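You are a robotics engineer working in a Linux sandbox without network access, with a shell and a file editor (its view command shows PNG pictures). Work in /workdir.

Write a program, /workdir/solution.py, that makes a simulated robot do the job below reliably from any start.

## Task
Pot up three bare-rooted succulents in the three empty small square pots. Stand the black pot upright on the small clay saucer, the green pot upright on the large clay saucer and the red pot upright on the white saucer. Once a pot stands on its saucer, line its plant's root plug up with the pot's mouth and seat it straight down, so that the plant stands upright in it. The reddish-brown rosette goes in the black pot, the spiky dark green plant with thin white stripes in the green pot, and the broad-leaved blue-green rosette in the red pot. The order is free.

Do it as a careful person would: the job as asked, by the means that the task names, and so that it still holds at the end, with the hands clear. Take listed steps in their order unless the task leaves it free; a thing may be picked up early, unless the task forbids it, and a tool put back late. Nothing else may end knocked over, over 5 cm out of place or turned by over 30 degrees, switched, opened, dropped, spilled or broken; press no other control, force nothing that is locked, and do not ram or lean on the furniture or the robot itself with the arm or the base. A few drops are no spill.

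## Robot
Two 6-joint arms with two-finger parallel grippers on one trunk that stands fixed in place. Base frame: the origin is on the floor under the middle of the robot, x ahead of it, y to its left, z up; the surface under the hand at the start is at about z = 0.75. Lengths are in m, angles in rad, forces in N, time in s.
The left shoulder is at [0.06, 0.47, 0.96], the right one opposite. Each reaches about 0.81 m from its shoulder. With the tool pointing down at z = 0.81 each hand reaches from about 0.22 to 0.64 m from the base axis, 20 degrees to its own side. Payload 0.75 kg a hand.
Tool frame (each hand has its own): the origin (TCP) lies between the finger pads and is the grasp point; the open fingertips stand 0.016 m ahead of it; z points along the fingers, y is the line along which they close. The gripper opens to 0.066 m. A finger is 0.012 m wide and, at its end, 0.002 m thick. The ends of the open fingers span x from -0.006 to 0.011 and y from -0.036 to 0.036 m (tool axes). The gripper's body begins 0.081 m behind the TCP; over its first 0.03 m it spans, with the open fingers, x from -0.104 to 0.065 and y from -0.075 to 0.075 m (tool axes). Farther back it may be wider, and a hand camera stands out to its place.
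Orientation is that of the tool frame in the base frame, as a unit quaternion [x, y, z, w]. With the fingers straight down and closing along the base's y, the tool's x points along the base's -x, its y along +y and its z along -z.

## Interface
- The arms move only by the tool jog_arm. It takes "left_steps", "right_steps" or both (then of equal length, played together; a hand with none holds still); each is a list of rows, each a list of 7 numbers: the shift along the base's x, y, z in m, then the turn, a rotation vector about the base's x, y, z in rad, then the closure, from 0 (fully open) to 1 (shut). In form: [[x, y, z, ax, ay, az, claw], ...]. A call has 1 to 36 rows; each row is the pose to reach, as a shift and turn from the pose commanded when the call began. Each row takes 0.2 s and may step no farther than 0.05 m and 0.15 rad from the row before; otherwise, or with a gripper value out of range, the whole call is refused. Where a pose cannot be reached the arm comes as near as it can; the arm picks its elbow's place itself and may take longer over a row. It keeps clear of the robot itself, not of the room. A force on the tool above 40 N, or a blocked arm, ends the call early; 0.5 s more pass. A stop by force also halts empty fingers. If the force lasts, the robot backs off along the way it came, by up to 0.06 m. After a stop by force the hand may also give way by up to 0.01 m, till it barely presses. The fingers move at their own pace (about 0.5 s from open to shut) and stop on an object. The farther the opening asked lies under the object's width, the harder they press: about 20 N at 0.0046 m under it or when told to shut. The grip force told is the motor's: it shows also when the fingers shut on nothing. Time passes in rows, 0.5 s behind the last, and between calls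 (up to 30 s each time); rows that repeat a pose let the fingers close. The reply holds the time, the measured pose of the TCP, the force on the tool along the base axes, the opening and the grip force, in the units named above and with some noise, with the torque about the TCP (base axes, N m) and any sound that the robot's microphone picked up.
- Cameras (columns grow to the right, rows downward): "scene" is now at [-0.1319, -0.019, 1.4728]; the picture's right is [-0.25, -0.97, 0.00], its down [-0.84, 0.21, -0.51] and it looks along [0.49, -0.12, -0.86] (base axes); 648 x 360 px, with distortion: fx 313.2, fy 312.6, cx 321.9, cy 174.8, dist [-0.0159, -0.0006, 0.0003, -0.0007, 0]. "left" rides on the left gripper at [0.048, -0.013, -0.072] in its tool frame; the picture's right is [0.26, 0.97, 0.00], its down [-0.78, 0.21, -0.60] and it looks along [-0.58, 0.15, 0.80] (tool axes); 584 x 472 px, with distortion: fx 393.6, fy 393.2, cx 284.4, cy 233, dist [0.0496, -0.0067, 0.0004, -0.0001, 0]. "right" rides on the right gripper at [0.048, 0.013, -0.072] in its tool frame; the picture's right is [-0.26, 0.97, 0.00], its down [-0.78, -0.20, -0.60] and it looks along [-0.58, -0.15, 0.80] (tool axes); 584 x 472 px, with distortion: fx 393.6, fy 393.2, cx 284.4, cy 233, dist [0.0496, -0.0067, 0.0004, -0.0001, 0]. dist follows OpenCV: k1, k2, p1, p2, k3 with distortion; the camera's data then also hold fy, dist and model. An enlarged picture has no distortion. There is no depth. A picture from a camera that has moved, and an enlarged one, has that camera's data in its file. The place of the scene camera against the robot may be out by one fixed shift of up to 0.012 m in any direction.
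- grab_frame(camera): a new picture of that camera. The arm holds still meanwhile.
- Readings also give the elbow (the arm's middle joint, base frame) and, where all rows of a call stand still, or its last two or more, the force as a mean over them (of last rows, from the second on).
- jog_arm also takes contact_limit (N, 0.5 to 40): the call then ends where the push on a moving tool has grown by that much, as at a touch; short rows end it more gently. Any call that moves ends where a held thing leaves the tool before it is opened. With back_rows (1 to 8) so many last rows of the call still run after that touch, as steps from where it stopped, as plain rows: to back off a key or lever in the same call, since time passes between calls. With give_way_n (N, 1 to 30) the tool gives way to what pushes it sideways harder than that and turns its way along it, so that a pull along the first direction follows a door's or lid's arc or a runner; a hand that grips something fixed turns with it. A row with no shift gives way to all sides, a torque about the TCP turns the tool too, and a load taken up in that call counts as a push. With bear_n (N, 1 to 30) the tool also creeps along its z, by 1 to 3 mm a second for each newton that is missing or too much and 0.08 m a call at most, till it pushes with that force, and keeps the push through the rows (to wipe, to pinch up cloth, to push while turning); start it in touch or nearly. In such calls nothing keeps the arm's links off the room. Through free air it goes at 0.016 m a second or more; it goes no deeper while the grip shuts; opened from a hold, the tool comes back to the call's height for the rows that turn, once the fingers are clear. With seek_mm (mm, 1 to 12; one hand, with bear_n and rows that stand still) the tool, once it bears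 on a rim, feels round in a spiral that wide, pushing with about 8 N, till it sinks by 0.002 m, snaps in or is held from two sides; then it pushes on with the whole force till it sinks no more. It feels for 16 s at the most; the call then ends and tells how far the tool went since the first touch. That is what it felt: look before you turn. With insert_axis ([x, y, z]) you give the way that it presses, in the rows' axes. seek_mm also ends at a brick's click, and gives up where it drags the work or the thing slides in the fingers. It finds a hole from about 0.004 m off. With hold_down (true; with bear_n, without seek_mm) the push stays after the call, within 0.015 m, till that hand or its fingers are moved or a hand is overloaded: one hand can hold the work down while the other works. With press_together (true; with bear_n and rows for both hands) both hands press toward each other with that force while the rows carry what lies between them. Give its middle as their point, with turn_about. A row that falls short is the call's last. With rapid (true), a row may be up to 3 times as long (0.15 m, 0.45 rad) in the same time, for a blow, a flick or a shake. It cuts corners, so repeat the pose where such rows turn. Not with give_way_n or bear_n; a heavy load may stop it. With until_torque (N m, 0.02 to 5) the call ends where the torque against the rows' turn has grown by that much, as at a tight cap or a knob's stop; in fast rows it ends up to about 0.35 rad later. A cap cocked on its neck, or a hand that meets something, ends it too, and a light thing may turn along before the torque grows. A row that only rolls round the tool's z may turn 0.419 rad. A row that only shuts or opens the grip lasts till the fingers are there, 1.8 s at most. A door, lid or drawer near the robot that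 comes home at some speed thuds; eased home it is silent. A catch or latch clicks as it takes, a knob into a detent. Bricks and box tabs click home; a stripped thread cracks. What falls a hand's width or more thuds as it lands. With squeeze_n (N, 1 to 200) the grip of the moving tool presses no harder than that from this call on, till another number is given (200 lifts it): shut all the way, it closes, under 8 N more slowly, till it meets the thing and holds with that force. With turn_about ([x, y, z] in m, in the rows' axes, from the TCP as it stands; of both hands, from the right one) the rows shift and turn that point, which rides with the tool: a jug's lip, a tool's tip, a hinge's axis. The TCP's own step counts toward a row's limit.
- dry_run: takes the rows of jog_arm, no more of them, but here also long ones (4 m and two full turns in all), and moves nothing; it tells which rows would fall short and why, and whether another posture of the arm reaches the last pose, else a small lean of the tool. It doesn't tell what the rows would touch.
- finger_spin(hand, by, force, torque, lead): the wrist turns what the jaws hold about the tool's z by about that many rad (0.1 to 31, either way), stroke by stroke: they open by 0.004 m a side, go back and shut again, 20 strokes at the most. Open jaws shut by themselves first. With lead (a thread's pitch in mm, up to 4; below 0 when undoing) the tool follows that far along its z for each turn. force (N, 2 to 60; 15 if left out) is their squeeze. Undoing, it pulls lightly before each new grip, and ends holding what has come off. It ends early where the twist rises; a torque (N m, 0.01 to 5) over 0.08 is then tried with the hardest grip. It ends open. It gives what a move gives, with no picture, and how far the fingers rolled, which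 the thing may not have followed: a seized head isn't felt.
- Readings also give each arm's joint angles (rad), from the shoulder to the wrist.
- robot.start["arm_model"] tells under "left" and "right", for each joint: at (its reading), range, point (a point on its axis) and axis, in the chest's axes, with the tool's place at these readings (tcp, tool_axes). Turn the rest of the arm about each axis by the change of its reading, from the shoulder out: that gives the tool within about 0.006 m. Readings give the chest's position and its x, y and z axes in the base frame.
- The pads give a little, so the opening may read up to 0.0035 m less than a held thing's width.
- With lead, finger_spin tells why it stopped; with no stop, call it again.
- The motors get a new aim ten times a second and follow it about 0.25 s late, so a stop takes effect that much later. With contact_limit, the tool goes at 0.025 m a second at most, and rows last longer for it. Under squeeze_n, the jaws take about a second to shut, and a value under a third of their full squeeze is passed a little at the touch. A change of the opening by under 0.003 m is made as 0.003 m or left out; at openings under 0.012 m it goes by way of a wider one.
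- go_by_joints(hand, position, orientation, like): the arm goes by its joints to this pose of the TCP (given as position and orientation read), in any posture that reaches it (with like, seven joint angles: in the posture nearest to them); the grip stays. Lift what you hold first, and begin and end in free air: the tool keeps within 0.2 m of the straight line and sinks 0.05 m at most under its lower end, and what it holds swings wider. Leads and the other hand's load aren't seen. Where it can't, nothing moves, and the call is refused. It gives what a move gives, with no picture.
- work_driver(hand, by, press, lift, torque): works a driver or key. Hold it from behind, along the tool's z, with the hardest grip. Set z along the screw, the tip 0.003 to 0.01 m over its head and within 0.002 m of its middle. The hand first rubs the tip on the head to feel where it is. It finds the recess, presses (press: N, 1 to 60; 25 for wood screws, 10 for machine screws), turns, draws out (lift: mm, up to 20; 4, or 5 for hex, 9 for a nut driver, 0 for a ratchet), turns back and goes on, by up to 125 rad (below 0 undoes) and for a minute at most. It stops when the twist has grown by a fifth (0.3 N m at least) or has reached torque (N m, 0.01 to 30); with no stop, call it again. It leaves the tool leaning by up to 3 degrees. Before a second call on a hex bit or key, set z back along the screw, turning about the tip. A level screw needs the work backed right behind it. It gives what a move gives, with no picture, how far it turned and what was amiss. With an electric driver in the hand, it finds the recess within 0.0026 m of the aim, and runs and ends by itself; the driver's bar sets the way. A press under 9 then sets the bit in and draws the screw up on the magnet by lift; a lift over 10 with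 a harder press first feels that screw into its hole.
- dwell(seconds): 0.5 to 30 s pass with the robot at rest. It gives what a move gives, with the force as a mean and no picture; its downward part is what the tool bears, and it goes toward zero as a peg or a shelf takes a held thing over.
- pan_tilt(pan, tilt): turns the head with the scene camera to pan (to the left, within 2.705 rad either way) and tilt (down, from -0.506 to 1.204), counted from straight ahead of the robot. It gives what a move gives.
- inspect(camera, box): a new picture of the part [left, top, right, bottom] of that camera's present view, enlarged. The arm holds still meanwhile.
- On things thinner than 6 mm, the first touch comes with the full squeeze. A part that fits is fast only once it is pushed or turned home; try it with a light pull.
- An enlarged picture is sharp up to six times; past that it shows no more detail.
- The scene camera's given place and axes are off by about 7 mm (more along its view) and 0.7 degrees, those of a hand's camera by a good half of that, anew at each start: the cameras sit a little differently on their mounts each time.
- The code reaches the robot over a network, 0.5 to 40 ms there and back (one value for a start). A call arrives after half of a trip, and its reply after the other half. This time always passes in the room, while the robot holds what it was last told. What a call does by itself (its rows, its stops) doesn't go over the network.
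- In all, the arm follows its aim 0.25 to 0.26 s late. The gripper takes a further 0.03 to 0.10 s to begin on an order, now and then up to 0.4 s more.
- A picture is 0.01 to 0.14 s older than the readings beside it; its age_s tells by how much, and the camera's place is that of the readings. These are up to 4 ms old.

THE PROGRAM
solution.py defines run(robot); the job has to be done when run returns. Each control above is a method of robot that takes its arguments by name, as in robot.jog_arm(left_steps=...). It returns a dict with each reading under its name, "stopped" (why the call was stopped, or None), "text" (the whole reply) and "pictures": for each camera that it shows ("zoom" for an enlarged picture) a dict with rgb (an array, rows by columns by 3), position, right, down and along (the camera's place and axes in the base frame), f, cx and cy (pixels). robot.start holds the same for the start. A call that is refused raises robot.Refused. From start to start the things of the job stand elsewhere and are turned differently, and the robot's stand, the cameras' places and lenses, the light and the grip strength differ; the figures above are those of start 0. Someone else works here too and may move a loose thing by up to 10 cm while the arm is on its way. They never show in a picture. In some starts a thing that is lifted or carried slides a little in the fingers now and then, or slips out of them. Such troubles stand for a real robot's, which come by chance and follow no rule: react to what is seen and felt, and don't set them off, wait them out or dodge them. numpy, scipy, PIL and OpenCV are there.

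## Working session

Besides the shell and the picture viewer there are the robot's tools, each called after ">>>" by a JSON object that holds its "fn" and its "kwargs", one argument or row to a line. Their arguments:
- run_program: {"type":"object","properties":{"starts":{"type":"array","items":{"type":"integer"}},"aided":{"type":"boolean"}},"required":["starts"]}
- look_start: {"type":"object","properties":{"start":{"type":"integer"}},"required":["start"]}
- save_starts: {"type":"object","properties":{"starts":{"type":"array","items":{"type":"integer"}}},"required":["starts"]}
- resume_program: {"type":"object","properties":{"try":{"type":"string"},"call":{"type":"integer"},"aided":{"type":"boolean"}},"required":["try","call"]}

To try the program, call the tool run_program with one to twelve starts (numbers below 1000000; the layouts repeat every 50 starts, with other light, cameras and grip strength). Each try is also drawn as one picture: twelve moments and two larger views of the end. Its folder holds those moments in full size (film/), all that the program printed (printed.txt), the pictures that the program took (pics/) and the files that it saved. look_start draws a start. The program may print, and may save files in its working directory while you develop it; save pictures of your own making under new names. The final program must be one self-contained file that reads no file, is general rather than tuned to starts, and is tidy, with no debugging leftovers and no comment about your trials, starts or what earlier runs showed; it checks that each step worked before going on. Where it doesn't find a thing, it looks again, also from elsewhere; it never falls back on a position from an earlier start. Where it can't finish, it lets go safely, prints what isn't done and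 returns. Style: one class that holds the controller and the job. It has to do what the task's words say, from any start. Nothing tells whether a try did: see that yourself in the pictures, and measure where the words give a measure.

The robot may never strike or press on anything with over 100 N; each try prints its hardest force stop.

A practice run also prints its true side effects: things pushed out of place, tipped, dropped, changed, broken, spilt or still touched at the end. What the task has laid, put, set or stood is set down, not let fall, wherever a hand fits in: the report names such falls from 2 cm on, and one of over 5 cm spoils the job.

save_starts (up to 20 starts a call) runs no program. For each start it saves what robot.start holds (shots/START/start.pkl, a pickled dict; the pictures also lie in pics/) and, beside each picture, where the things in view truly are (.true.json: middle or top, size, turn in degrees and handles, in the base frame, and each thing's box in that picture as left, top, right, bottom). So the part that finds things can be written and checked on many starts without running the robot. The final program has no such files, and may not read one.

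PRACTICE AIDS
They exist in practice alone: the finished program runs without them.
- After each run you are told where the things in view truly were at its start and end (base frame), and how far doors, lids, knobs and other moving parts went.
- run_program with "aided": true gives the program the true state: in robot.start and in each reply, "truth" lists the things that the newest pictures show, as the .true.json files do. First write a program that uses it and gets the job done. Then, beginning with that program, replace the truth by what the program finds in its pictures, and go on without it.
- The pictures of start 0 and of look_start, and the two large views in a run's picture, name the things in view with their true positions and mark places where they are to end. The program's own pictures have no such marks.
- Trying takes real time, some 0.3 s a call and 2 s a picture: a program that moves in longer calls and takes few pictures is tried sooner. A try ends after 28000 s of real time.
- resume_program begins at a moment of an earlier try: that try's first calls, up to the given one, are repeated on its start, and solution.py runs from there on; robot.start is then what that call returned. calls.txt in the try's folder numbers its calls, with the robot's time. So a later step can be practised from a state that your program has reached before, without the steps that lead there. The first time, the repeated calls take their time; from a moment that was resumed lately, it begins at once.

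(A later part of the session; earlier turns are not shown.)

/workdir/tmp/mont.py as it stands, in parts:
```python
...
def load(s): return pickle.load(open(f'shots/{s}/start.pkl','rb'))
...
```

View /workdir/tmp/m0.png

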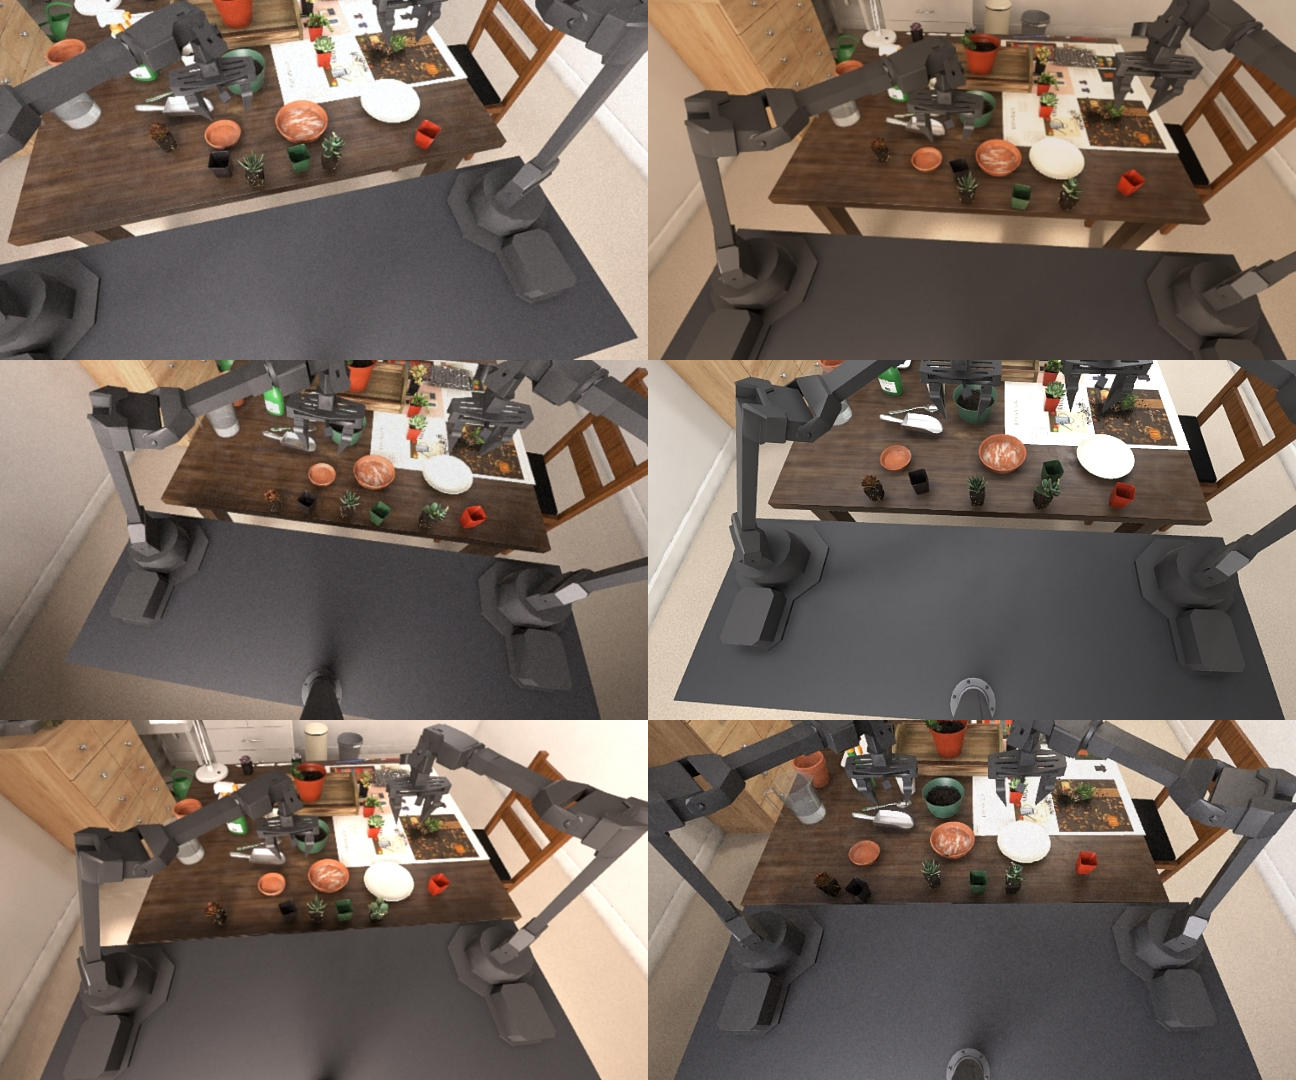

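View /workdir/tmp/m6.png

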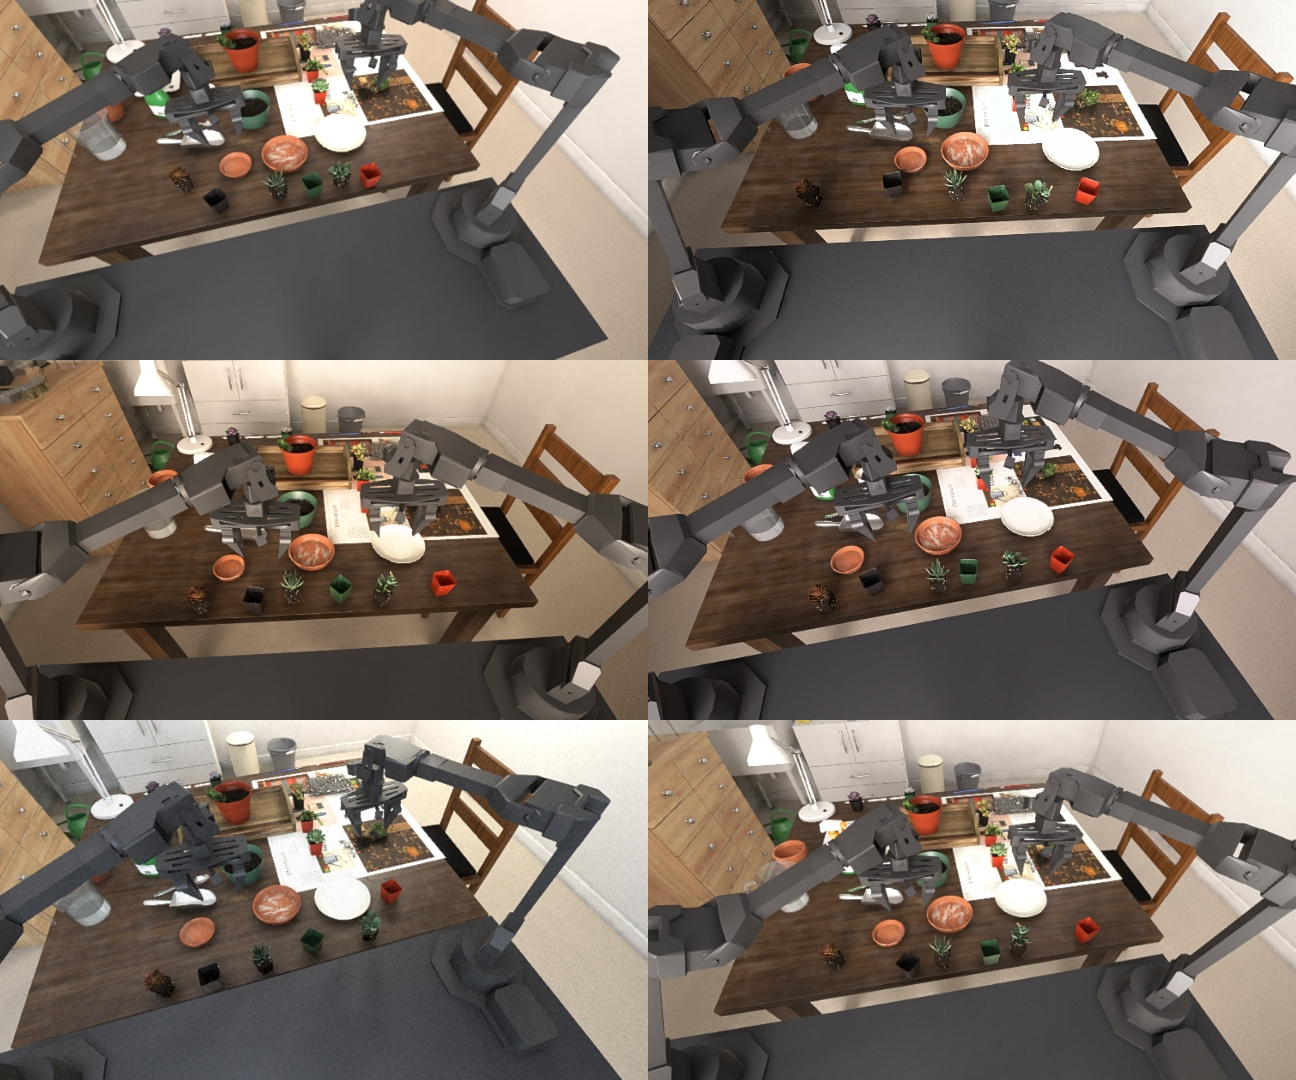

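>>> {"fn": "save_starts", "kwargs": {
  "starts": [20,21,22,23,24,25,26,27,28,29]
}}

```text
shots/20: start.pkl, pics/000_scene.true.json, pics/000_right.true.json, pics/000_left.true.json
shots/21: start.pkl, pics/000_scene.true.json, pics/000_right.true.json, pics/000_left.true.json
shots/22: start.pkl, pics/000_scene.true.json, pics/000_right.true.json, pics/000_left.true.json
shots/23: start.pkl, pics/000_scene.true.json, pics/000_right.true.json, pics/000_left.true.json
shots/24: start.pkl, pics/000_scene.true.json, pics/000_right.true.json, pics/000_left.true.json
shots/25: start.pkl, pics/000_scene.true.json, pics/000_right.true.json, pics/000_left.true.json
shots/26: start.pkl, pics/000_scene.true.json, pics/000_right.true.json, pics/000_left.true.json
shots/27: start.pkl, pics/000_scene.true.json, pics/000_right.true.json, pics/000_left.true.json
shots/28: start.pkl, pics/000_scene.true.json, pics/000_right.true.json, pics/000_left.true.json
shots/29: start.pkl, pics/000_scene.true.json, pics/000_right.true.json, pics/000_left.true.json
```

```bash
cd /workdir; cat > solution.py <<'E'
import numpy as np, pickle
def run(robot):
    t = robot.start['truth']
    print(type(t), t if not isinstance(t, dict) else t.keys())
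    things = t['scene'] if isinstance(t, dict) and 'scene' in t else t
    if isinstance(things, dict): things = things.get('things', things)
    out = []
    for x in things:
        if 'box' in x and x['name'] != 'metal scoop':
            b = x['box']; c = [(b[0]+b[2])/2, (b[1]+b[3])/2]
            try:
                r = robot.inspect(camera='scene', box=[int(c[0]-30), int(c[1]-30), int(c[0]+30), int(c[1]+30)])
            except Exception as e:
                print('err', e); continue
            z = r['pictures']['zoom']
            print(x['name'], {k: (v.shape if k == 'rgb' else v) for k, v in z.items()}, r['time_s'] if 'time_s' in r else list(r))
    r = robot.inspect(camera='scene', box=[100, 60, 500, 220])
    z = r['pictures']['zoom']
    print({k: (v.shape if k == 'rgb' else v) for k, v in z.items()})
    print(r['text'])
    r = robot.inspect(camera='left', box=[200, 0, 460, 200])
    z = r['pictures']['zoom']
    print({k: (v.shape if k == 'rgb' else v) for k, v in z.items()})
    r = robot.jog_arm(left_steps=[[0,0,0.02,0,0,0,0]])
    print(r['text']); print(list(r), list(r['pictures']))
E
```

```text
(no output)
```

>>> {"fn": "run_program", "kwargs": {
  "starts": [0],
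  "aided": true
}}

```text
start 0: the program ran to its end; ended at 1 s after 3 calls; force stops 0; side effects: none; picture: runs/003_start0/film.png
truly, at the start (base frame, m): red houseleek nursery pot middle [0.351, 0.126, 0.779], turned -12.0 degrees; pot saucer top [0.467, 0.118, 0.758], turned -85.0 degrees; zebra haworthia nursery pot middle [0.324, -0.072, 0.779], turned -172.0 degrees; clay saucer top [0.458, -0.107, 0.758], turned 88.0 degrees; blue echeveria nursery pot middle [0.322, -0.431, 0.779], turned -140.0 degrees; saucer top [0.482, -0.385, 0.754], turned 101.0 degrees; red houseleek middle [0.468, 0.272, 0.793], turned -145.0 degrees; pot spare top [0.351, 0.126, 0.753], turned -12.0 degrees; zebra haworthia middle [0.306, 0.045, 0.803], turned -12.0 degrees; pot spare top [0.324, -0.072, 0.753], turned -172.0 degrees; blue echeveria middle [0.309, -0.158, 0.797], turned -30.0 degrees; pot red top [0.322, -0.431, 0.753], turned -140.0 degrees; plant saucer middle [0.467, 0.118, 0.76], turned -85.0 degrees; white saucer middle [0.482, -0.385, 0.761], turned 101.0 degrees; clay saucer middle [0.458, -0.107, 0.764], turned 88.0 degrees; metal scoop middle [0.595, 0.25, 0.771], turned 82.0 degrees
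truly, at the end (base frame, m): red houseleek nursery pot middle [0.351, 0.126, 0.779], turned -12.0 degrees; pot saucer top [0.467, 0.118, 0.758], turned -85.0 degrees; zebra haworthia nursery pot middle [0.324, -0.072, 0.779], turned -172.0 degrees; clay saucer top [0.458, -0.107, 0.758], turned 88.0 degrees; blue echeveria nursery pot middle [0.322, -0.431, 0.779], turned -140.0 degrees; saucer top [0.482, -0.385, 0.754], turned 101.0 degrees; red houseleek middle [0.468, 0.272, 0.793], turned -145.0 degrees; pot spare top [0.351, 0.126, 0.753], turned -12.0 degrees; zebra haworthia middle [0.306, 0.045, 0.803], turned -12.0 degrees; pot spare top [0.324, -0.072, 0.753], turned -172.0 degrees; blue echeveria middle [0.309, -0.158, 0.797], turned -30.0 degrees; pot red top [0.322, -0.431, 0.753], turned -140.0 degrees; plant saucer middle [0.467, 0.118, 0.76], turned -85.0 degrees; white saucer middle [0.482, -0.385, 0.761], turned 101.0 degrees; clay saucer middle [0.458, -0.107, 0.764], turned 88.0 degrees; metal scoop middle [0.595, 0.25, 0.771], turned 82.0 degrees
 0.037], 'yaw': -140.0}, {'name': 'plant saucer', 'centre': [0.467, 0.118, 0.76], 'size': [0.1, 0.1, 0.02], 'yaw': -85.0, 'tilt': 0, 'foot_top_z': [0.75, 0.77]}, {'name': 'white saucer', 'centre': [0.482, -0.385, 0.761], 'size': [0.179, 0.176, 0.022], 'yaw': 101.0, 'tilt': 0, 'foot_top_z': [0.75, 0.772]}, {'name': 'clay saucer', 'centre': [0.458, -0.107, 0.764], 'size': [0.15, 0.15, 0.028], 'yaw': 88.0, 'tilt': 0, 'foot_top_z': [0.75, 0.778]}, {'name': 'metal scoop', 'centre': [0.595, 0.25, 0.771], 'size': [0.219, 0.075, 0.041], 'yaw': 82.0, 'tilt': 0, 'foot_top_z': [0.75, 0.791], 'handles': [[0.603, 0.315, 0.775]]}]
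{'position': array([-0.1319, -0.019 ,  1.4728]), 'right': array([-0.2457, -0.9694,  0.    ]), 'down': array([-0.8353,  0.2117, -0.5074]), 'along': array([ 0.4919, -0.1247, -0.8617]), 'f': 502.8, 'cx': 359.4, 'cy': 236.3, 'age_s': 0.044, 'rgb': (359, 648, 3)}
1.61 times; it has an f, cx and cy of its own
{'position': array([0.3011, 0.0548, 1.057 ]), 'right': array([-0.2546,  0.967 ,  0.0113]), 'down': array([0.7802, 0.1985, 0.5931]), 'along': array([ 0.5713,  0.1598, -0.805 ]), 'f': 890.8, 'cx': 190.3, 'cy': 534.2, 'age_s': 0.043, 'rgb': (475, 584, 3)}
time_s: 0.8
left_position: [0.3472, 0.0684, 1.0046]
left_orientation: [0.001, 1.0, 0.005, -0.004]
left_wrist_force: [-9.2, 12.3, -7.5]
left_wrist_torque: [-0.27, -0.3, -0.04]
left_gripper_width: 0.066
left_finger_force: 0.1
left_joint angles: [0.949, 0.503, 0.0, 1.033, 0.002, 1.62, 0.948]
left_elbow: [0.1749, 0.31, 1.1939]
right_position: [0.4201, -0.334, 1.0387]
right_orientation: [-0.001, 1.0, -0.002, -0.004]
right_wrist_force: [2.4, 0.7, 0.5]
right_wrist_torque: [0.06, 0.03, 0.03]
right_gripper_width: 0.066
right_finger_force: 0.1
right_joint angles: [0.361, 0.093, 0.0, 1.527, 0.0, 1.531, 0.358]
right_elbow: [0.1409, -0.439, 1.2531]
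left joints allow a turn about the tool's z of: [4.014, -2.094]
chest position: [-0.0, 0.0001, 0.9599]
chest axes: [[1.0, 0.0, 0.0], [0.0, 1.0, 0.0], [0.0, 0.0, 1.0]]
head pan, tilt: [-0.248, 1.038]
['stopped', 'text', 'time_s', 'left_position', 'left_orientation', 'left_wrist_force', 'left_wrist_torque', 'left_gripper_width', 'left_finger_force', 'left_joint angles', 'left_elbow', 'right_position', 'right_orientation', 'right_wrist_force', 'right_wrist_torque', 'right_gripper_width', 'right_finger_force', 'right_joint angles', 'right_elbow', "left joints allow a turn about the tool's z of", 'chest position', 'chest axes', 'head pan, tilt', 'truth', 'pictures'] []
```

```bash
cd /workdir; ls -R runs/003_start0; cat runs/003_start0/calls.txt; cat > solution.py <<'E'
import numpy as np, pickle
def proj(c, p):
    d = np.array(p) - c['position']
    z = d @ c['along']
    return c['cx'] + c['f'] * (d @ c['right']) / z, c['cy'] + c['f'] * (d @ c['down']) / z
def run(robot):
    things = robot.start['truth']
    cam = robot.start['pictures']['scene']
    for x in things:
        if 'centre' in x and x['name'] != 'metal scoop':
            c = proj(cam, x['centre'])
            r = robot.inspect(camera='scene', box=[int(c[0]-54), int(c[1]-30), int(c[0]+54), int(c[1]+30)])
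            z = r['pictures']['zoom']
            print(x['name'], {k: (v.shape if k == 'rgb' else v) for k, v in z.items()}, r['text'])
E
```

```text
runs/003_start0:
calls.txt
film
film.png
pics
printed.txt
solution.py

runs/003_start0/film:
00_0s.png
01_0s.png
02_0s.png
03_0s.png
04_0s.png
05_0s.png
06_1s.png
07_1s.png
08_1s.png
09_1s.png
10_1s.png
11_1s.png

runs/003_start0/pics:
000_left.json
000_left.png
000_right.json
000_right.png
000_scene.json
000_scene.png
001_zoom.json
001_zoom.png
002_zoom.json
002_zoom.png
1 0.1 s inspect
2 0.1 s inspect
3 0.8 s jog_arm
```

>>> {"fn": "run_program", "kwargs": {
  "starts": [0],
  "aided": true
}}

```text
start 0: the program ran to its end; ended at 0 s after 9 calls; force stops 0; side effects: none; picture: runs/004_start0/film.png
truly, at the start (base frame, m): red houseleek nursery pot middle [0.351, 0.126, 0.779], turned -12.0 degrees; pot saucer top [0.467, 0.118, 0.758], turned -85.0 degrees; zebra haworthia nursery pot middle [0.324, -0.072, 0.779], turned -172.0 degrees; clay saucer top [0.458, -0.107, 0.758], turned 88.0 degrees; blue echeveria nursery pot middle [0.322, -0.431, 0.779], turned -140.0 degrees; saucer top [0.482, -0.385, 0.754], turned 101.0 degrees; red houseleek middle [0.468, 0.272, 0.793], turned -145.0 degrees; pot spare top [0.351, 0.126, 0.753], turned -12.0 degrees; zebra haworthia middle [0.306, 0.045, 0.803], turned -12.0 degrees; pot spare top [0.324, -0.072, 0.753], turned -172.0 degrees; blue echeveria middle [0.309, -0.158, 0.797], turned -30.0 degrees; pot red top [0.322, -0.431, 0.753], turned -140.0 degrees; plant saucer middle [0.467, 0.118, 0.76], turned -85.0 degrees; white saucer middle [0.482, -0.385, 0.761], turned 101.0 degrees; clay saucer middle [0.458, -0.107, 0.764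], turned 88.0 degrees; metal scoop middle [0.595, 0.25, 0.771], turned 82.0 degrees
truly, at the end (base frame, m): red houseleek nursery pot middle [0.351, 0.126, 0.779], turned -12.0 degrees; pot saucer top [0.467, 0.118, 0.758], turned -85.0 degrees; zebra haworthia nursery pot middle [0.324, -0.072, 0.779], turned -172.0 degrees; clay saucer top [0.458, -0.107, 0.758], turned 88.0 degrees; blue echeveria nursery pot middle [0.322, -0.431, 0.779], turned -140.0 degrees; saucer top [0.482, -0.385, 0.754], turned 101.0 degrees; red houseleek middle [0.468, 0.272, 0.793], turned -145.0 degrees; pot spare top [0.351, 0.126, 0.753], turned -12.0 degrees; zebra haworthia middle [0.306, 0.045, 0.803], turned -12.0 degrees; pot spare top [0.324, -0.072, 0.753], turned -172.0 degrees; blue echeveria middle [0.309, -0.158, 0.797], turned -30.0 degrees; pot red top [0.322, -0.431, 0.753], turned -140.0 degrees; plant saucer middle [0.467, 0.118, 0.76], turned -85.0 degrees; white saucer middle [0.482, -0.385, 0.761], turned 101.0 degrees; clay saucer middle [0.458, -0.107, 0.764], turned 88.0 degrees; metal scoop middle [0.595, 0.25, 0.771], turned 82.0 degrees
rray([-0.2457, -0.9694,  0.    ]), 'down': array([-0.8353,  0.2117, -0.5074]), 'along': array([ 0.4919, -0.1247, -0.8617]), 'f': 1869.4, 'cx': 466.6, 'cy': 274.3, 'age_s': 0.044, 'rgb': (359, 648, 3)} 5.97 times; it has an f, cx and cy of its own
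blue echeveria nursery pot {'position': array([-0.1319, -0.019 ,  1.4728]), 'right': array([-0.2457, -0.9694,  0.    ]), 'down': array([-0.8353,  0.2117, -0.5074]), 'along': array([ 0.4919, -0.1247, -0.8617]), 'f': 1856.2, 'cx': -290.3, 'cy': 429.1, 'age_s': 0.021, 'rgb': (359, 648, 3)} 5.93 times; it has an f, cx and cy of its own
red houseleek {'position': array([-0.1319, -0.019 ,  1.4728]), 'right': array([-0.2457, -0.9694,  0.    ]), 'down': array([-0.8353,  0.2117, -0.5074]), 'along': array([ 0.4919, -0.1247, -0.8617]), 'f': 1855.8, 'cx': 1276.0, 'cy': 393.8, 'age_s': 0.041, 'rgb': (359, 648, 3)} 5.93 times; it has an f, cx and cy of its own
zebra haworthia {'position': array([-0.1319, -0.019 ,  1.4728]), 'right': array([-0.2457, -0.9694,  0.    ]), 'down': array([-0.8353,  0.2117, -0.5074]), 'along': array([ 0.4919, -0.1247, -0.8617]), 'f': 1866.8, 'cx': 729.1, 'cy': 214.4, 'age_s': 0.051, 'rgb': (359, 648, 3)} 5.96 times; it has an f, cx and cy of its own
blue echeveria {'position': array([-0.1319, -0.019 ,  1.4728]), 'right': array([-0.2457, -0.9694,  0.    ]), 'down': array([-0.8353,  0.2117, -0.5074]), 'along': array([ 0.4919, -0.1247, -0.8617]), 'f': 1869.4, 'cx': 263.3, 'cy': 310.3, 'age_s': 0.037, 'rgb': (359, 648, 3)} 5.97 times; it has an f, cx and cy of its own
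plant saucer {'position': array([-0.1319, -0.019 ,  1.4728]), 'right': array([-0.2457, -0.9694,  0.    ]), 'down': array([-0.8353,  0.2117, -0.5074]), 'along': array([ 0.4919, -0.1247, -0.8617]), 'f': 1861.5, 'cx': 913.3, 'cy': 411.4, 'age_s': 0.024, 'rgb': (359, 648, 3)} 5.94 times; it has an f, cx and cy of its own
white saucer {'position': array([-0.1319, -0.019 ,  1.4728]), 'right': array([-0.2457, -0.9694,  0.    ]), 'down': array([-0.8353,  0.2117, -0.5074]), 'along': array([ 0.4919, -0.1247, -0.8617]), 'f': 1856.2, 'cx': -69.9, 'cy': 625.6, 'age_s': 0.044, 'rgb': (359, 648, 3)} 5.93 times; it has an f, cx and cy of its own
clay saucer {'position': array([-0.1319, -0.019 ,  1.4728]), 'right': array([-0.2457, -0.9694,  0.    ]), 'down': array([-0.8353,  0.2117, -0.5074]), 'along': array([ 0.4919, -0.1247, -0.8617]), 'f': 1866.8, 'cx': 448.6, 'cy': 495.2, 'age_s': 0.03, 'rgb': (359, 648, 3)} 5.96 times; it has an f, cx and cy of its own
```

```bash
cd /workdir; cat > tmp/grid.py <<'E'
import sys,cv2,numpy as np
def grid(files,out,cols=2,scale=1.0):
    ims=[cv2.imread(f) if isinstance(f,str) else f for f in files]
    ims=[cv2.resize(i,None,fx=scale,fy=scale,interpolation=cv2.INTER_AREA) if scale!=1 else i for i in ims]
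    h=max(i.shape[0] for i in ims); w=max(i.shape[1] for i in ims)
    rows=(len(ims)+cols-1)//cols
    m=np.zeros((rows*h,cols*w,3),np.uint8)
    for k,i in enumerate(ims):
        r,c=divmod(k,cols); m[r*h:r*h+i.shape[0],c*w:c*w+i.shape[1]]=i
    cv2.imwrite(out,m)
if __name__=='__main__':
    grid(sys.argv[4:],sys.argv[1],int(sys.argv[2]),float(sys.argv[3]))
E
python3 tmp/grid.py tmp/g.png 2 1 runs/004_start0/pics/00[1-6]_zoom.png
```

```text
(no output)
```

View /workdir/tmp/g.png

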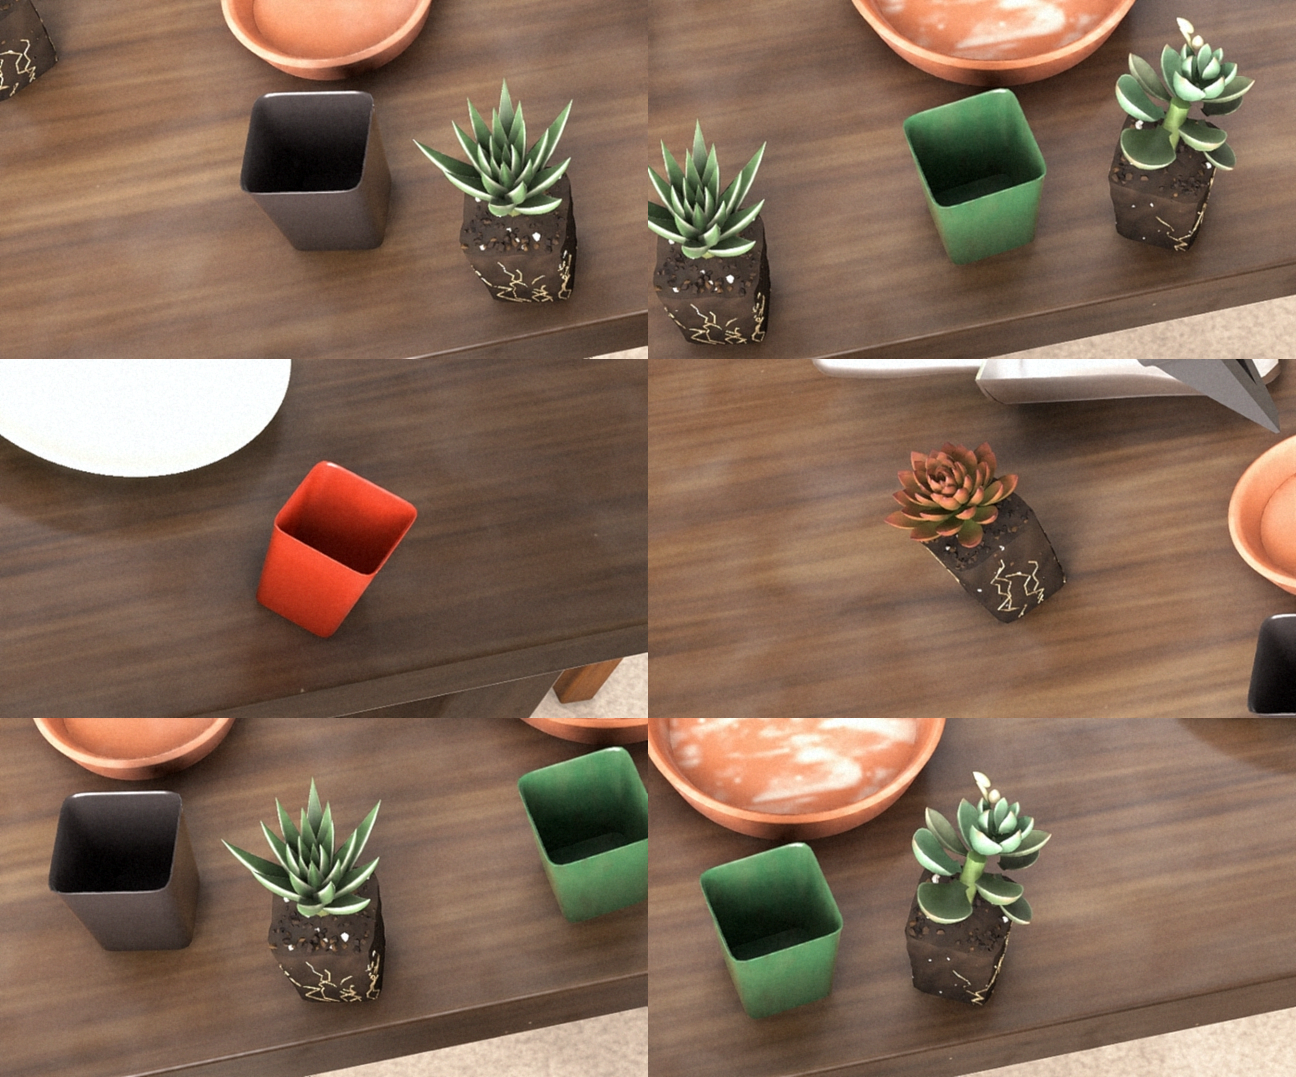

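```bash
cd /workdir; mkdir -p dev; cat > dev/devlib.py <<'E'
import numpy as np, pickle
from scipy.spatial.transform import Rotation as Rot
DOWN = np.array([[-1.,0,0],[0,1,0],[0,0,-1]])
def Rz(a): return Rot.from_rotvec([0,0,a]).as_matrix()
def tool_R(yaw, pitch=0.0):
    return Rz(yaw) @ Rot.from_rotvec([0,-pitch,0]).as_matrix() @ DOWN
class Dev:
    def __init__(s, robot):
        s.robot = robot; s.last = robot.start; s.log = []
        s.truth = {t['name']: t for t in robot.start.get('truth', []) if 'centre' in t}
        s.claw = {'left': 0., 'right': 0.}
        s.cmd = {h: s.pose(h) for h in ('left','right')}
    def pose(s, h):
        return np.array(s.last[h+'_position']), Rot.from_quat(s.last[h+'_orientation']).as_matrix()
    def upd(s, r):
        if 'time_s' in r: s.last = r
        for t in r.get('truth', []):
            if 'centre' in t: s.truth[t['name']] = t
        return r
    def shift(s, h, dp, w, step=0.04, ang=0.14, hold=0, **kw):
        n = max(1, int(np.ceil(max(np.linalg.norm(dp)/step, np.linalg.norm(w)/ang))))
        k = int(np.ceil(n/30)); n = int(np.ceil(n/k))
        for _ in range(k):
            rows = [[*(np.array(dp)*i/n/k), *(np.array(w)*i/n/k), s.claw[h]] for i in range(1, n+1)]
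            rows += [rows[-1]]*hold
            r = s.upd(s.robot.jog_arm(**{h+'_steps': [[float(v) for v in x] for x in rows]}, **kw))
            if r['stopped']: print('STOP', r['stopped']); break
        p, R = s.cmd[h]
        s.cmd[h] = (p+dp, Rot.from_rotvec(w).as_matrix() @ R)
        if r['stopped']: s.cmd[h] = s.pose(h)
        return r
    def goto(s, h, p, R, fix=0, **kw):
        p0, R0 = s.cmd[h]
        r = s.shift(h, np.array(p)-p0, Rot.from_matrix(R @ R0.T).as_rotvec(), **kw)
        for _ in range(fix):
            p0, R0 = s.pose(h)
            r = s.shift(h, np.array(p)-p0, Rot.from_matrix(R @ R0.T).as_rotvec())
        p0, R0 = s.pose(h)
        print(h, 'goto', np.round(p,3), 'err mm', np.round((p0-p)*1e3,1), 'deg', np.round(np.degrees(Rot.from_matrix(R0 @ R.T).as_rotvec()),1), 'F', s.last[h+'_wrist_force'])
        return r
    def grip(s, h, c, n=5, **kw):
        s.claw[h] = c
        r = s.upd(s.robot.jog_arm(**{h+'_steps': [[0,0,0,0,0,0,c]]*n}, **kw))
        print(h, 'grip', c, 'width', r[h+'_gripper_width'], 'force', r[h+'_finger_force'], r['stopped'])
        return r
    def rec(s, r, cam, tag):
        s.upd(r)
        pic = dict(next(iter(r['pictures'].values())))
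        s.log.append(dict(tag=tag, cam=cam, pic=pic, read={k: v for k, v in s.last.items() if k not in ('pictures','truth','text')}, truth=dict(s.truth), claw=dict(s.claw)))
        return pic
    def grab(s, cam, tag=''): return s.rec(s.robot.grab_frame(camera=cam), cam, tag)
    def zoom(s, cam, box, tag=''): return s.rec(s.robot.inspect(camera=cam, box=[int(v) for v in box]), cam, tag)
    def save(s, name='log.pkl'):
        st = {k: v for k, v in s.robot.start.items()}
        pickle.dump(dict(start=st, log=s.log), open(name, 'wb'))
def proj(c, p):
    d = np.array(p) - c['position']
    z = d @ c['along']
    return c['cx'] + c['f'] * (d @ c['right']) / z, c['cy'] + c['f'] * (d @ c['down']) / z
def near90(a, ref): return ref + (a - ref + np.pi/4) % (np.pi/2) - np.pi/4
E
cat > dev/e1.py <<'E'
def run(robot):
    d = Dev(robot)
    T = d.truth
    d.goto('left', [0.30, 0.30, 1.02], tool_R(-0.3))
    for name in ['zebra haworthia nursery pot', 'blue echeveria', 'blue echeveria nursery pot']:
        t = T[name]; c = np.array(t['centre']); yaw = near90(np.radians(t['yaw']), 0.4)
        for z in (0.98, 0.92, 0.875):
            d.goto('right', [c[0], c[1], z], tool_R(yaw))
            d.grab('right', name)
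        d.grab('scene')
        d.goto('right', [c[0], c[1], 0.98], tool_R(yaw))
    d.grip('right', 1); d.grab('right', 'shut'); d.grip('right', 0.5); d.grab('right', 'half'); d.grip('right', 0)
    for name in ['red houseleek', 'red houseleek nursery pot', 'zebra haworthia']:
        t = T[name]; c = np.array(t['centre']); yaw = near90(np.radians(t['yaw']), -0.4)
        for z in (0.98, 0.92, 0.885):
            d.goto('left', [c[0], c[1], z], tool_R(yaw))
            d.grab('left', name)
        d.grab('scene')
        d.goto('left', [c[0], c[1], 0.98], tool_R(yaw))
    d.save()
E
cat dev/devlib.py dev/e1.py > solution.py
```

```text
(no output)
```

>>> {"fn": "run_program", "kwargs": {
  "starts": [0],
  "aided": true
}}

```text
start 0: the program ran to its end; ended at 36 s after 54 calls; force stops 0; side effects: none; picture: runs/005_start0/film.png
truly, at the start (base frame, m): red houseleek nursery pot middle [0.351, 0.126, 0.779], turned -12.0 degrees; pot saucer top [0.467, 0.118, 0.758], turned -85.0 degrees; zebra haworthia nursery pot middle [0.324, -0.072, 0.779], turned -172.0 degrees; clay saucer top [0.458, -0.107, 0.758], turned 88.0 degrees; blue echeveria nursery pot middle [0.322, -0.431, 0.779], turned -140.0 degrees; saucer top [0.482, -0.385, 0.754], turned 101.0 degrees; red houseleek middle [0.468, 0.272, 0.793], turned -145.0 degrees; pot spare top [0.351, 0.126, 0.753], turned -12.0 degrees; zebra haworthia middle [0.306, 0.045, 0.803], turned -12.0 degrees; pot spare top [0.324, -0.072, 0.753], turned -172.0 degrees; blue echeveria middle [0.309, -0.158, 0.797], turned -30.0 degrees; pot red top [0.322, -0.431, 0.753], turned -140.0 degrees; plant saucer middle [0.467, 0.118, 0.76], turned -85.0 degrees; white saucer middle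 [0.482, -0.385, 0.761], turned 101.0 degrees; clay saucer middle [0.458, -0.107, 0.764], turned 88.0 degrees; metal scoop middle [0.595, 0.25, 0.771], turned 82.0 degrees
truly, at the end (base frame, m): red houseleek nursery pot middle [0.351, 0.126, 0.779], turned -12.0 degrees; pot saucer top [0.467, 0.118, 0.758], turned -85.0 degrees; zebra haworthia nursery pot middle [0.324, -0.072, 0.779], turned -172.0 degrees; clay saucer top [0.458, -0.107, 0.758], turned 88.0 degrees; blue echeveria nursery pot middle [0.322, -0.431, 0.779], turned -140.0 degrees; saucer top [0.482, -0.385, 0.754], turned 101.0 degrees; red houseleek middle [0.468, 0.272, 0.793], turned -145.0 degrees; pot spare top [0.351, 0.126, 0.753], turned -12.0 degrees; zebra haworthia middle [0.306, 0.045, 0.803], turned -12.0 degrees; pot spare top [0.324, -0.072, 0.753], turned -172.0 degrees; blue echeveria middle [0.309, -0.158, 0.797], turned -30.0 degrees; pot red top [0.322, -0.431, 0.753], turned -140.0 degrees; plant saucer middle [0.467, 0.118, 0.76], turned -85.0 degrees; white saucer middle [0.482, -0.385, 0.761], turned 101.0 degrees; clay saucer middle [0.458, -0.107, 0.764], turned 88.0 degrees; metal scoop middle [0.595, 0.25, 0.771], turned 82.0 degrees
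truly, parts that move: plant mister trigger turns from 0 (shut) to 20 (open) degrees: -0 at the start, -0 to -0 on the way, -0 at the end
] err mm [ 3.7 -3.2  3.1] deg [-0.5  0.5  0.1] F [9.6, -7.7, 1.2]
right goto [ 0.324 -0.072  0.98 ] err mm [ 0.7 -2.4  2.7] deg [-0.2 -0.4  0. ] F [-9.6, -15.9, -5.3]
right goto [ 0.324 -0.072  0.92 ] err mm [ 1.  -1.3  5.5] deg [ 0.  -0.6  0. ] F [1.9, 2.4, 6.4]
right goto [ 0.324 -0.072  0.875] err mm [ 0.5 -1.5  6.2] deg [ 0.  -0.6 -0.1] F [3.0, 1.8, 6.0]
right goto [ 0.324 -0.072  0.98 ] err mm [ -1.   -2.8 -17.7] deg [-2.   0.7 -0.2] F [0.2, -1.2, -7.7]
right goto [ 0.309 -0.158  0.98 ] err mm [ 0.   1.4 -7.1] deg [-0.8  1.1 -0.1] F [10.2, 12.5, 1.3]
right goto [ 0.309 -0.158  0.92 ] err mm [-0.7  0.5  7.7] deg [ 0.7 -0.1  0. ] F [0.7, 2.0, 5.5]
right goto [ 0.309 -0.158  0.875] err mm [-0.4  0.6  8.9] deg [ 0.7 -0.1  0. ] F [1.5, 1.9, 5.6]
right goto [ 0.309 -0.158  0.98 ] err mm [ -0.9  -0.1 -12.5] deg [-0.8  1.1  0.1] F [-0.3, 1.3, -7.2]
right goto [ 0.322 -0.431  0.98 ] err mm [1.3 1.1 1.2] deg [0.7 0.9 0.2] F [12.9, 1.9, 0.3]
right goto [ 0.322 -0.431  0.92 ] err mm [-0.5 -0.7  9. ] deg [ 0.9 -0.2 -0. ] F [0.0, -1.1, 6.1]
right goto [ 0.322 -0.431  0.875] err mm [-1.4 -0.6  8.9] deg [ 0.9 -0.2  0.1] F [0.6, 0.1, 6.8]
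right goto [ 0.322 -0.431  0.98 ] err mm [-3.7 -0.2 -3.3] deg [0.7 1.4 0.1] F [2.4, -0.6, -8.1]
right grip 1 width 0.0 force 13.9 None
right grip 0.5 width 0.033 force 0.0 None
right grip 0 width 0.066 force 0.1 None
left goto [0.468 0.272 0.98 ] err mm [-2.   0.6  4.6] deg [-1.   1.   0.3] F [-15.6, 7.1, -6.6]
left goto [0.468 0.272 0.92 ] err mm [ 0.  -0.3 10.2] deg [-1.1  0.8  0.3] F [1.4, -0.9, 6.7]
left goto [0.468 0.272 0.885] err mm [-1.3  0.   9.6] deg [-1.2  0.7  0.4] F [3.8, -1.3, 5.1]
left goto [0.468 0.272 0.98 ] err mm [ -1.6   0.1 -12.7] deg [-0.3  2.9  0.2] F [0.5, 0.1, -7.7]
left goto [0.351 0.126 0.98 ] err mm [-0.6  2.1  0. ] deg [-0.2  0.5 -0.2] F [-7.9, 9.7, -5.3]
left goto [0.351 0.126 0.92 ] err mm [-0.6  1.  11.3] deg [-0.8 -0.3 -0.2] F [1.8, -1.8, 5.8]
left goto [0.351 0.126 0.885] err mm [-0.5  1.3 10.4] deg [-0.8 -0.3 -0.2] F [1.6, -2.8, 6.2]
left goto [0.351 0.126 0.98 ] err mm [  0.4   0.1 -11.1] deg [ 0.9  1.3 -0.2] F [-1.2, -0.4, -7.1]
left goto [0.306 0.045 0.98 ] err mm [1.8 1.4 5. ] deg [-0.6 -0.1 -0.2] F [-9.7, 15.9, -6.2]
left goto [0.306 0.045 0.92 ] err mm [0.6 0.7 9.2] deg [-0.7 -0.3 -0.1] F [2.5, -2.5, 5.9]
left goto [0.306 0.045 0.885] err mm [ 0.5  0.4 10.6] deg [-0.7 -0.3 -0.1] F [2.0, -3.1, 5.6]
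left goto [0.306 0.045 0.98 ] err mm [  0.9   0.1 -15. ] deg [ 1.4  1.  -0.1] F [0.5, 0.3, -8.0]
```

```bash
cd /workdir; ls runs/005_start0 runs/005_start0/pics | head -80; cat > tmp/show.py <<'E'
import sys,pickle,cv2,numpy as np
sys.path.insert(0,'/workdir/tmp'); from grid import grid
L=pickle.load(open(sys.argv[1]+'/log.pkl','rb'))['log']
idx=eval(sys.argv[2]); cols=int(sys.argv[3]); sc=float(sys.argv[4])
ims=[]
for i in idx:
    im=np.ascontiguousarray(L[i]['pic']['rgb'][...,::-1]); cv2.putText(im,f"{i} {L[i]['tag']}",(5,18),0,0.55,(0,255,255),1); ims.append(im)
grid(ims,'/workdir/tmp/g.png',cols,sc)
E
python3 tmp/show.py runs/005_start0 "[0,1,2,4,5,6,10,12,13]" 3 0.9
```

```text
runs/005_start0:
calls.txt
film
film.png
log.pkl
pics
printed.txt
solution.py

runs/005_start0/pics:
000_left.json
000_left.png
000_right.json
000_right.png
000_scene.json
000_scene.png
003_right.json
003_right.png
005_right.json
005_right.png
008_right.json
008_right.png
009_scene.json
009_scene.png
012_right.json
012_right.png
014_right.json
014_right.png
016_right.json
016_right.png
017_scene.json
017_scene.png
020_right.json
020_right.png
022_right.json
022_right.png
024_right.json
024_right.png
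025_scene.json
025_scene.png
028_right.json
028_right.png
030_right.json
030_right.png
034_left.json
034_left.png
036_left.json
036_left.png
038_left.json
038_left.png
039_scene.json
039_scene.png
042_left.json
042_left.png
044_left.json
044_left.png
046_left.json
046_left.png
047_scene.json
047_scene.png
050_left.json
050_left.png
052_left.json
052_left.png
054_left.json
054_left.png
055_scene.json
055_scene.png
```

View /workdir/tmp/g.png

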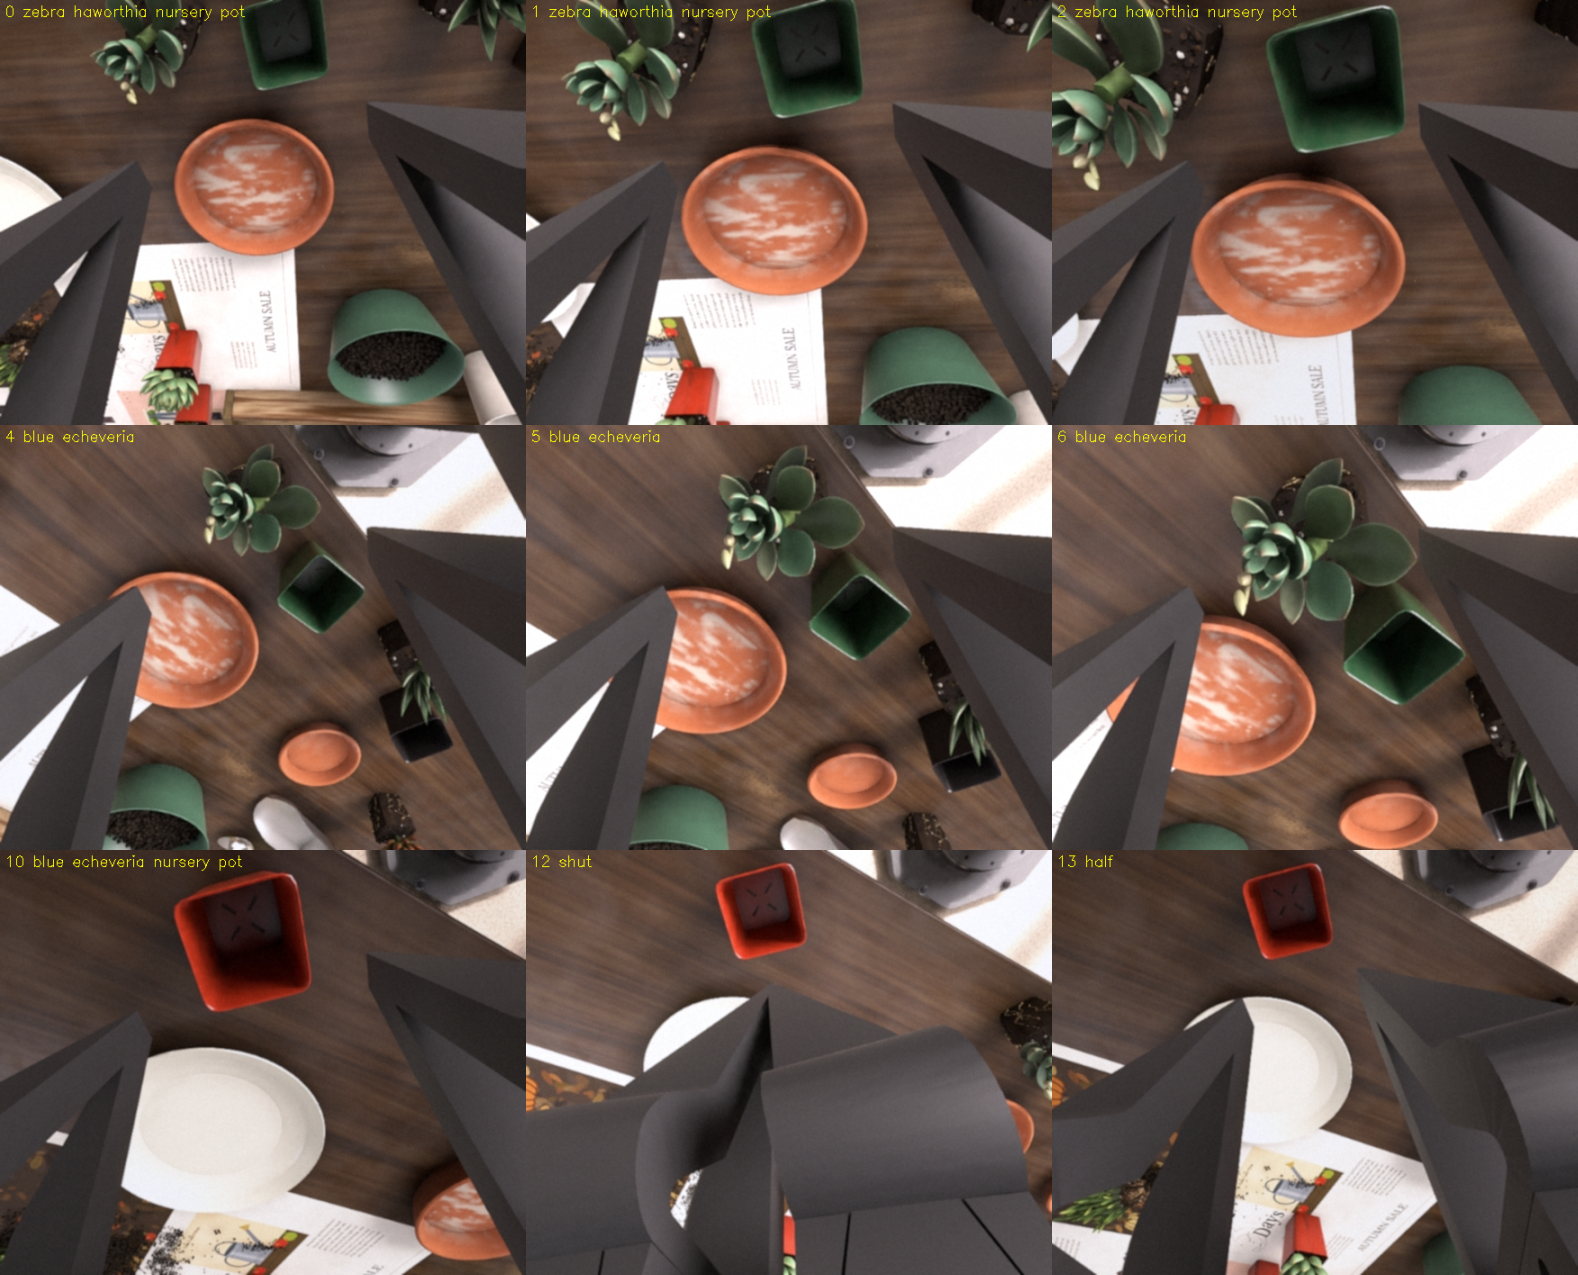

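```bash
cd /workdir; python3 tmp/show.py runs/005_start0 "[14,15,16,18,19,20,22,23,24]" 3 0.9
```

```text
(no output)
```

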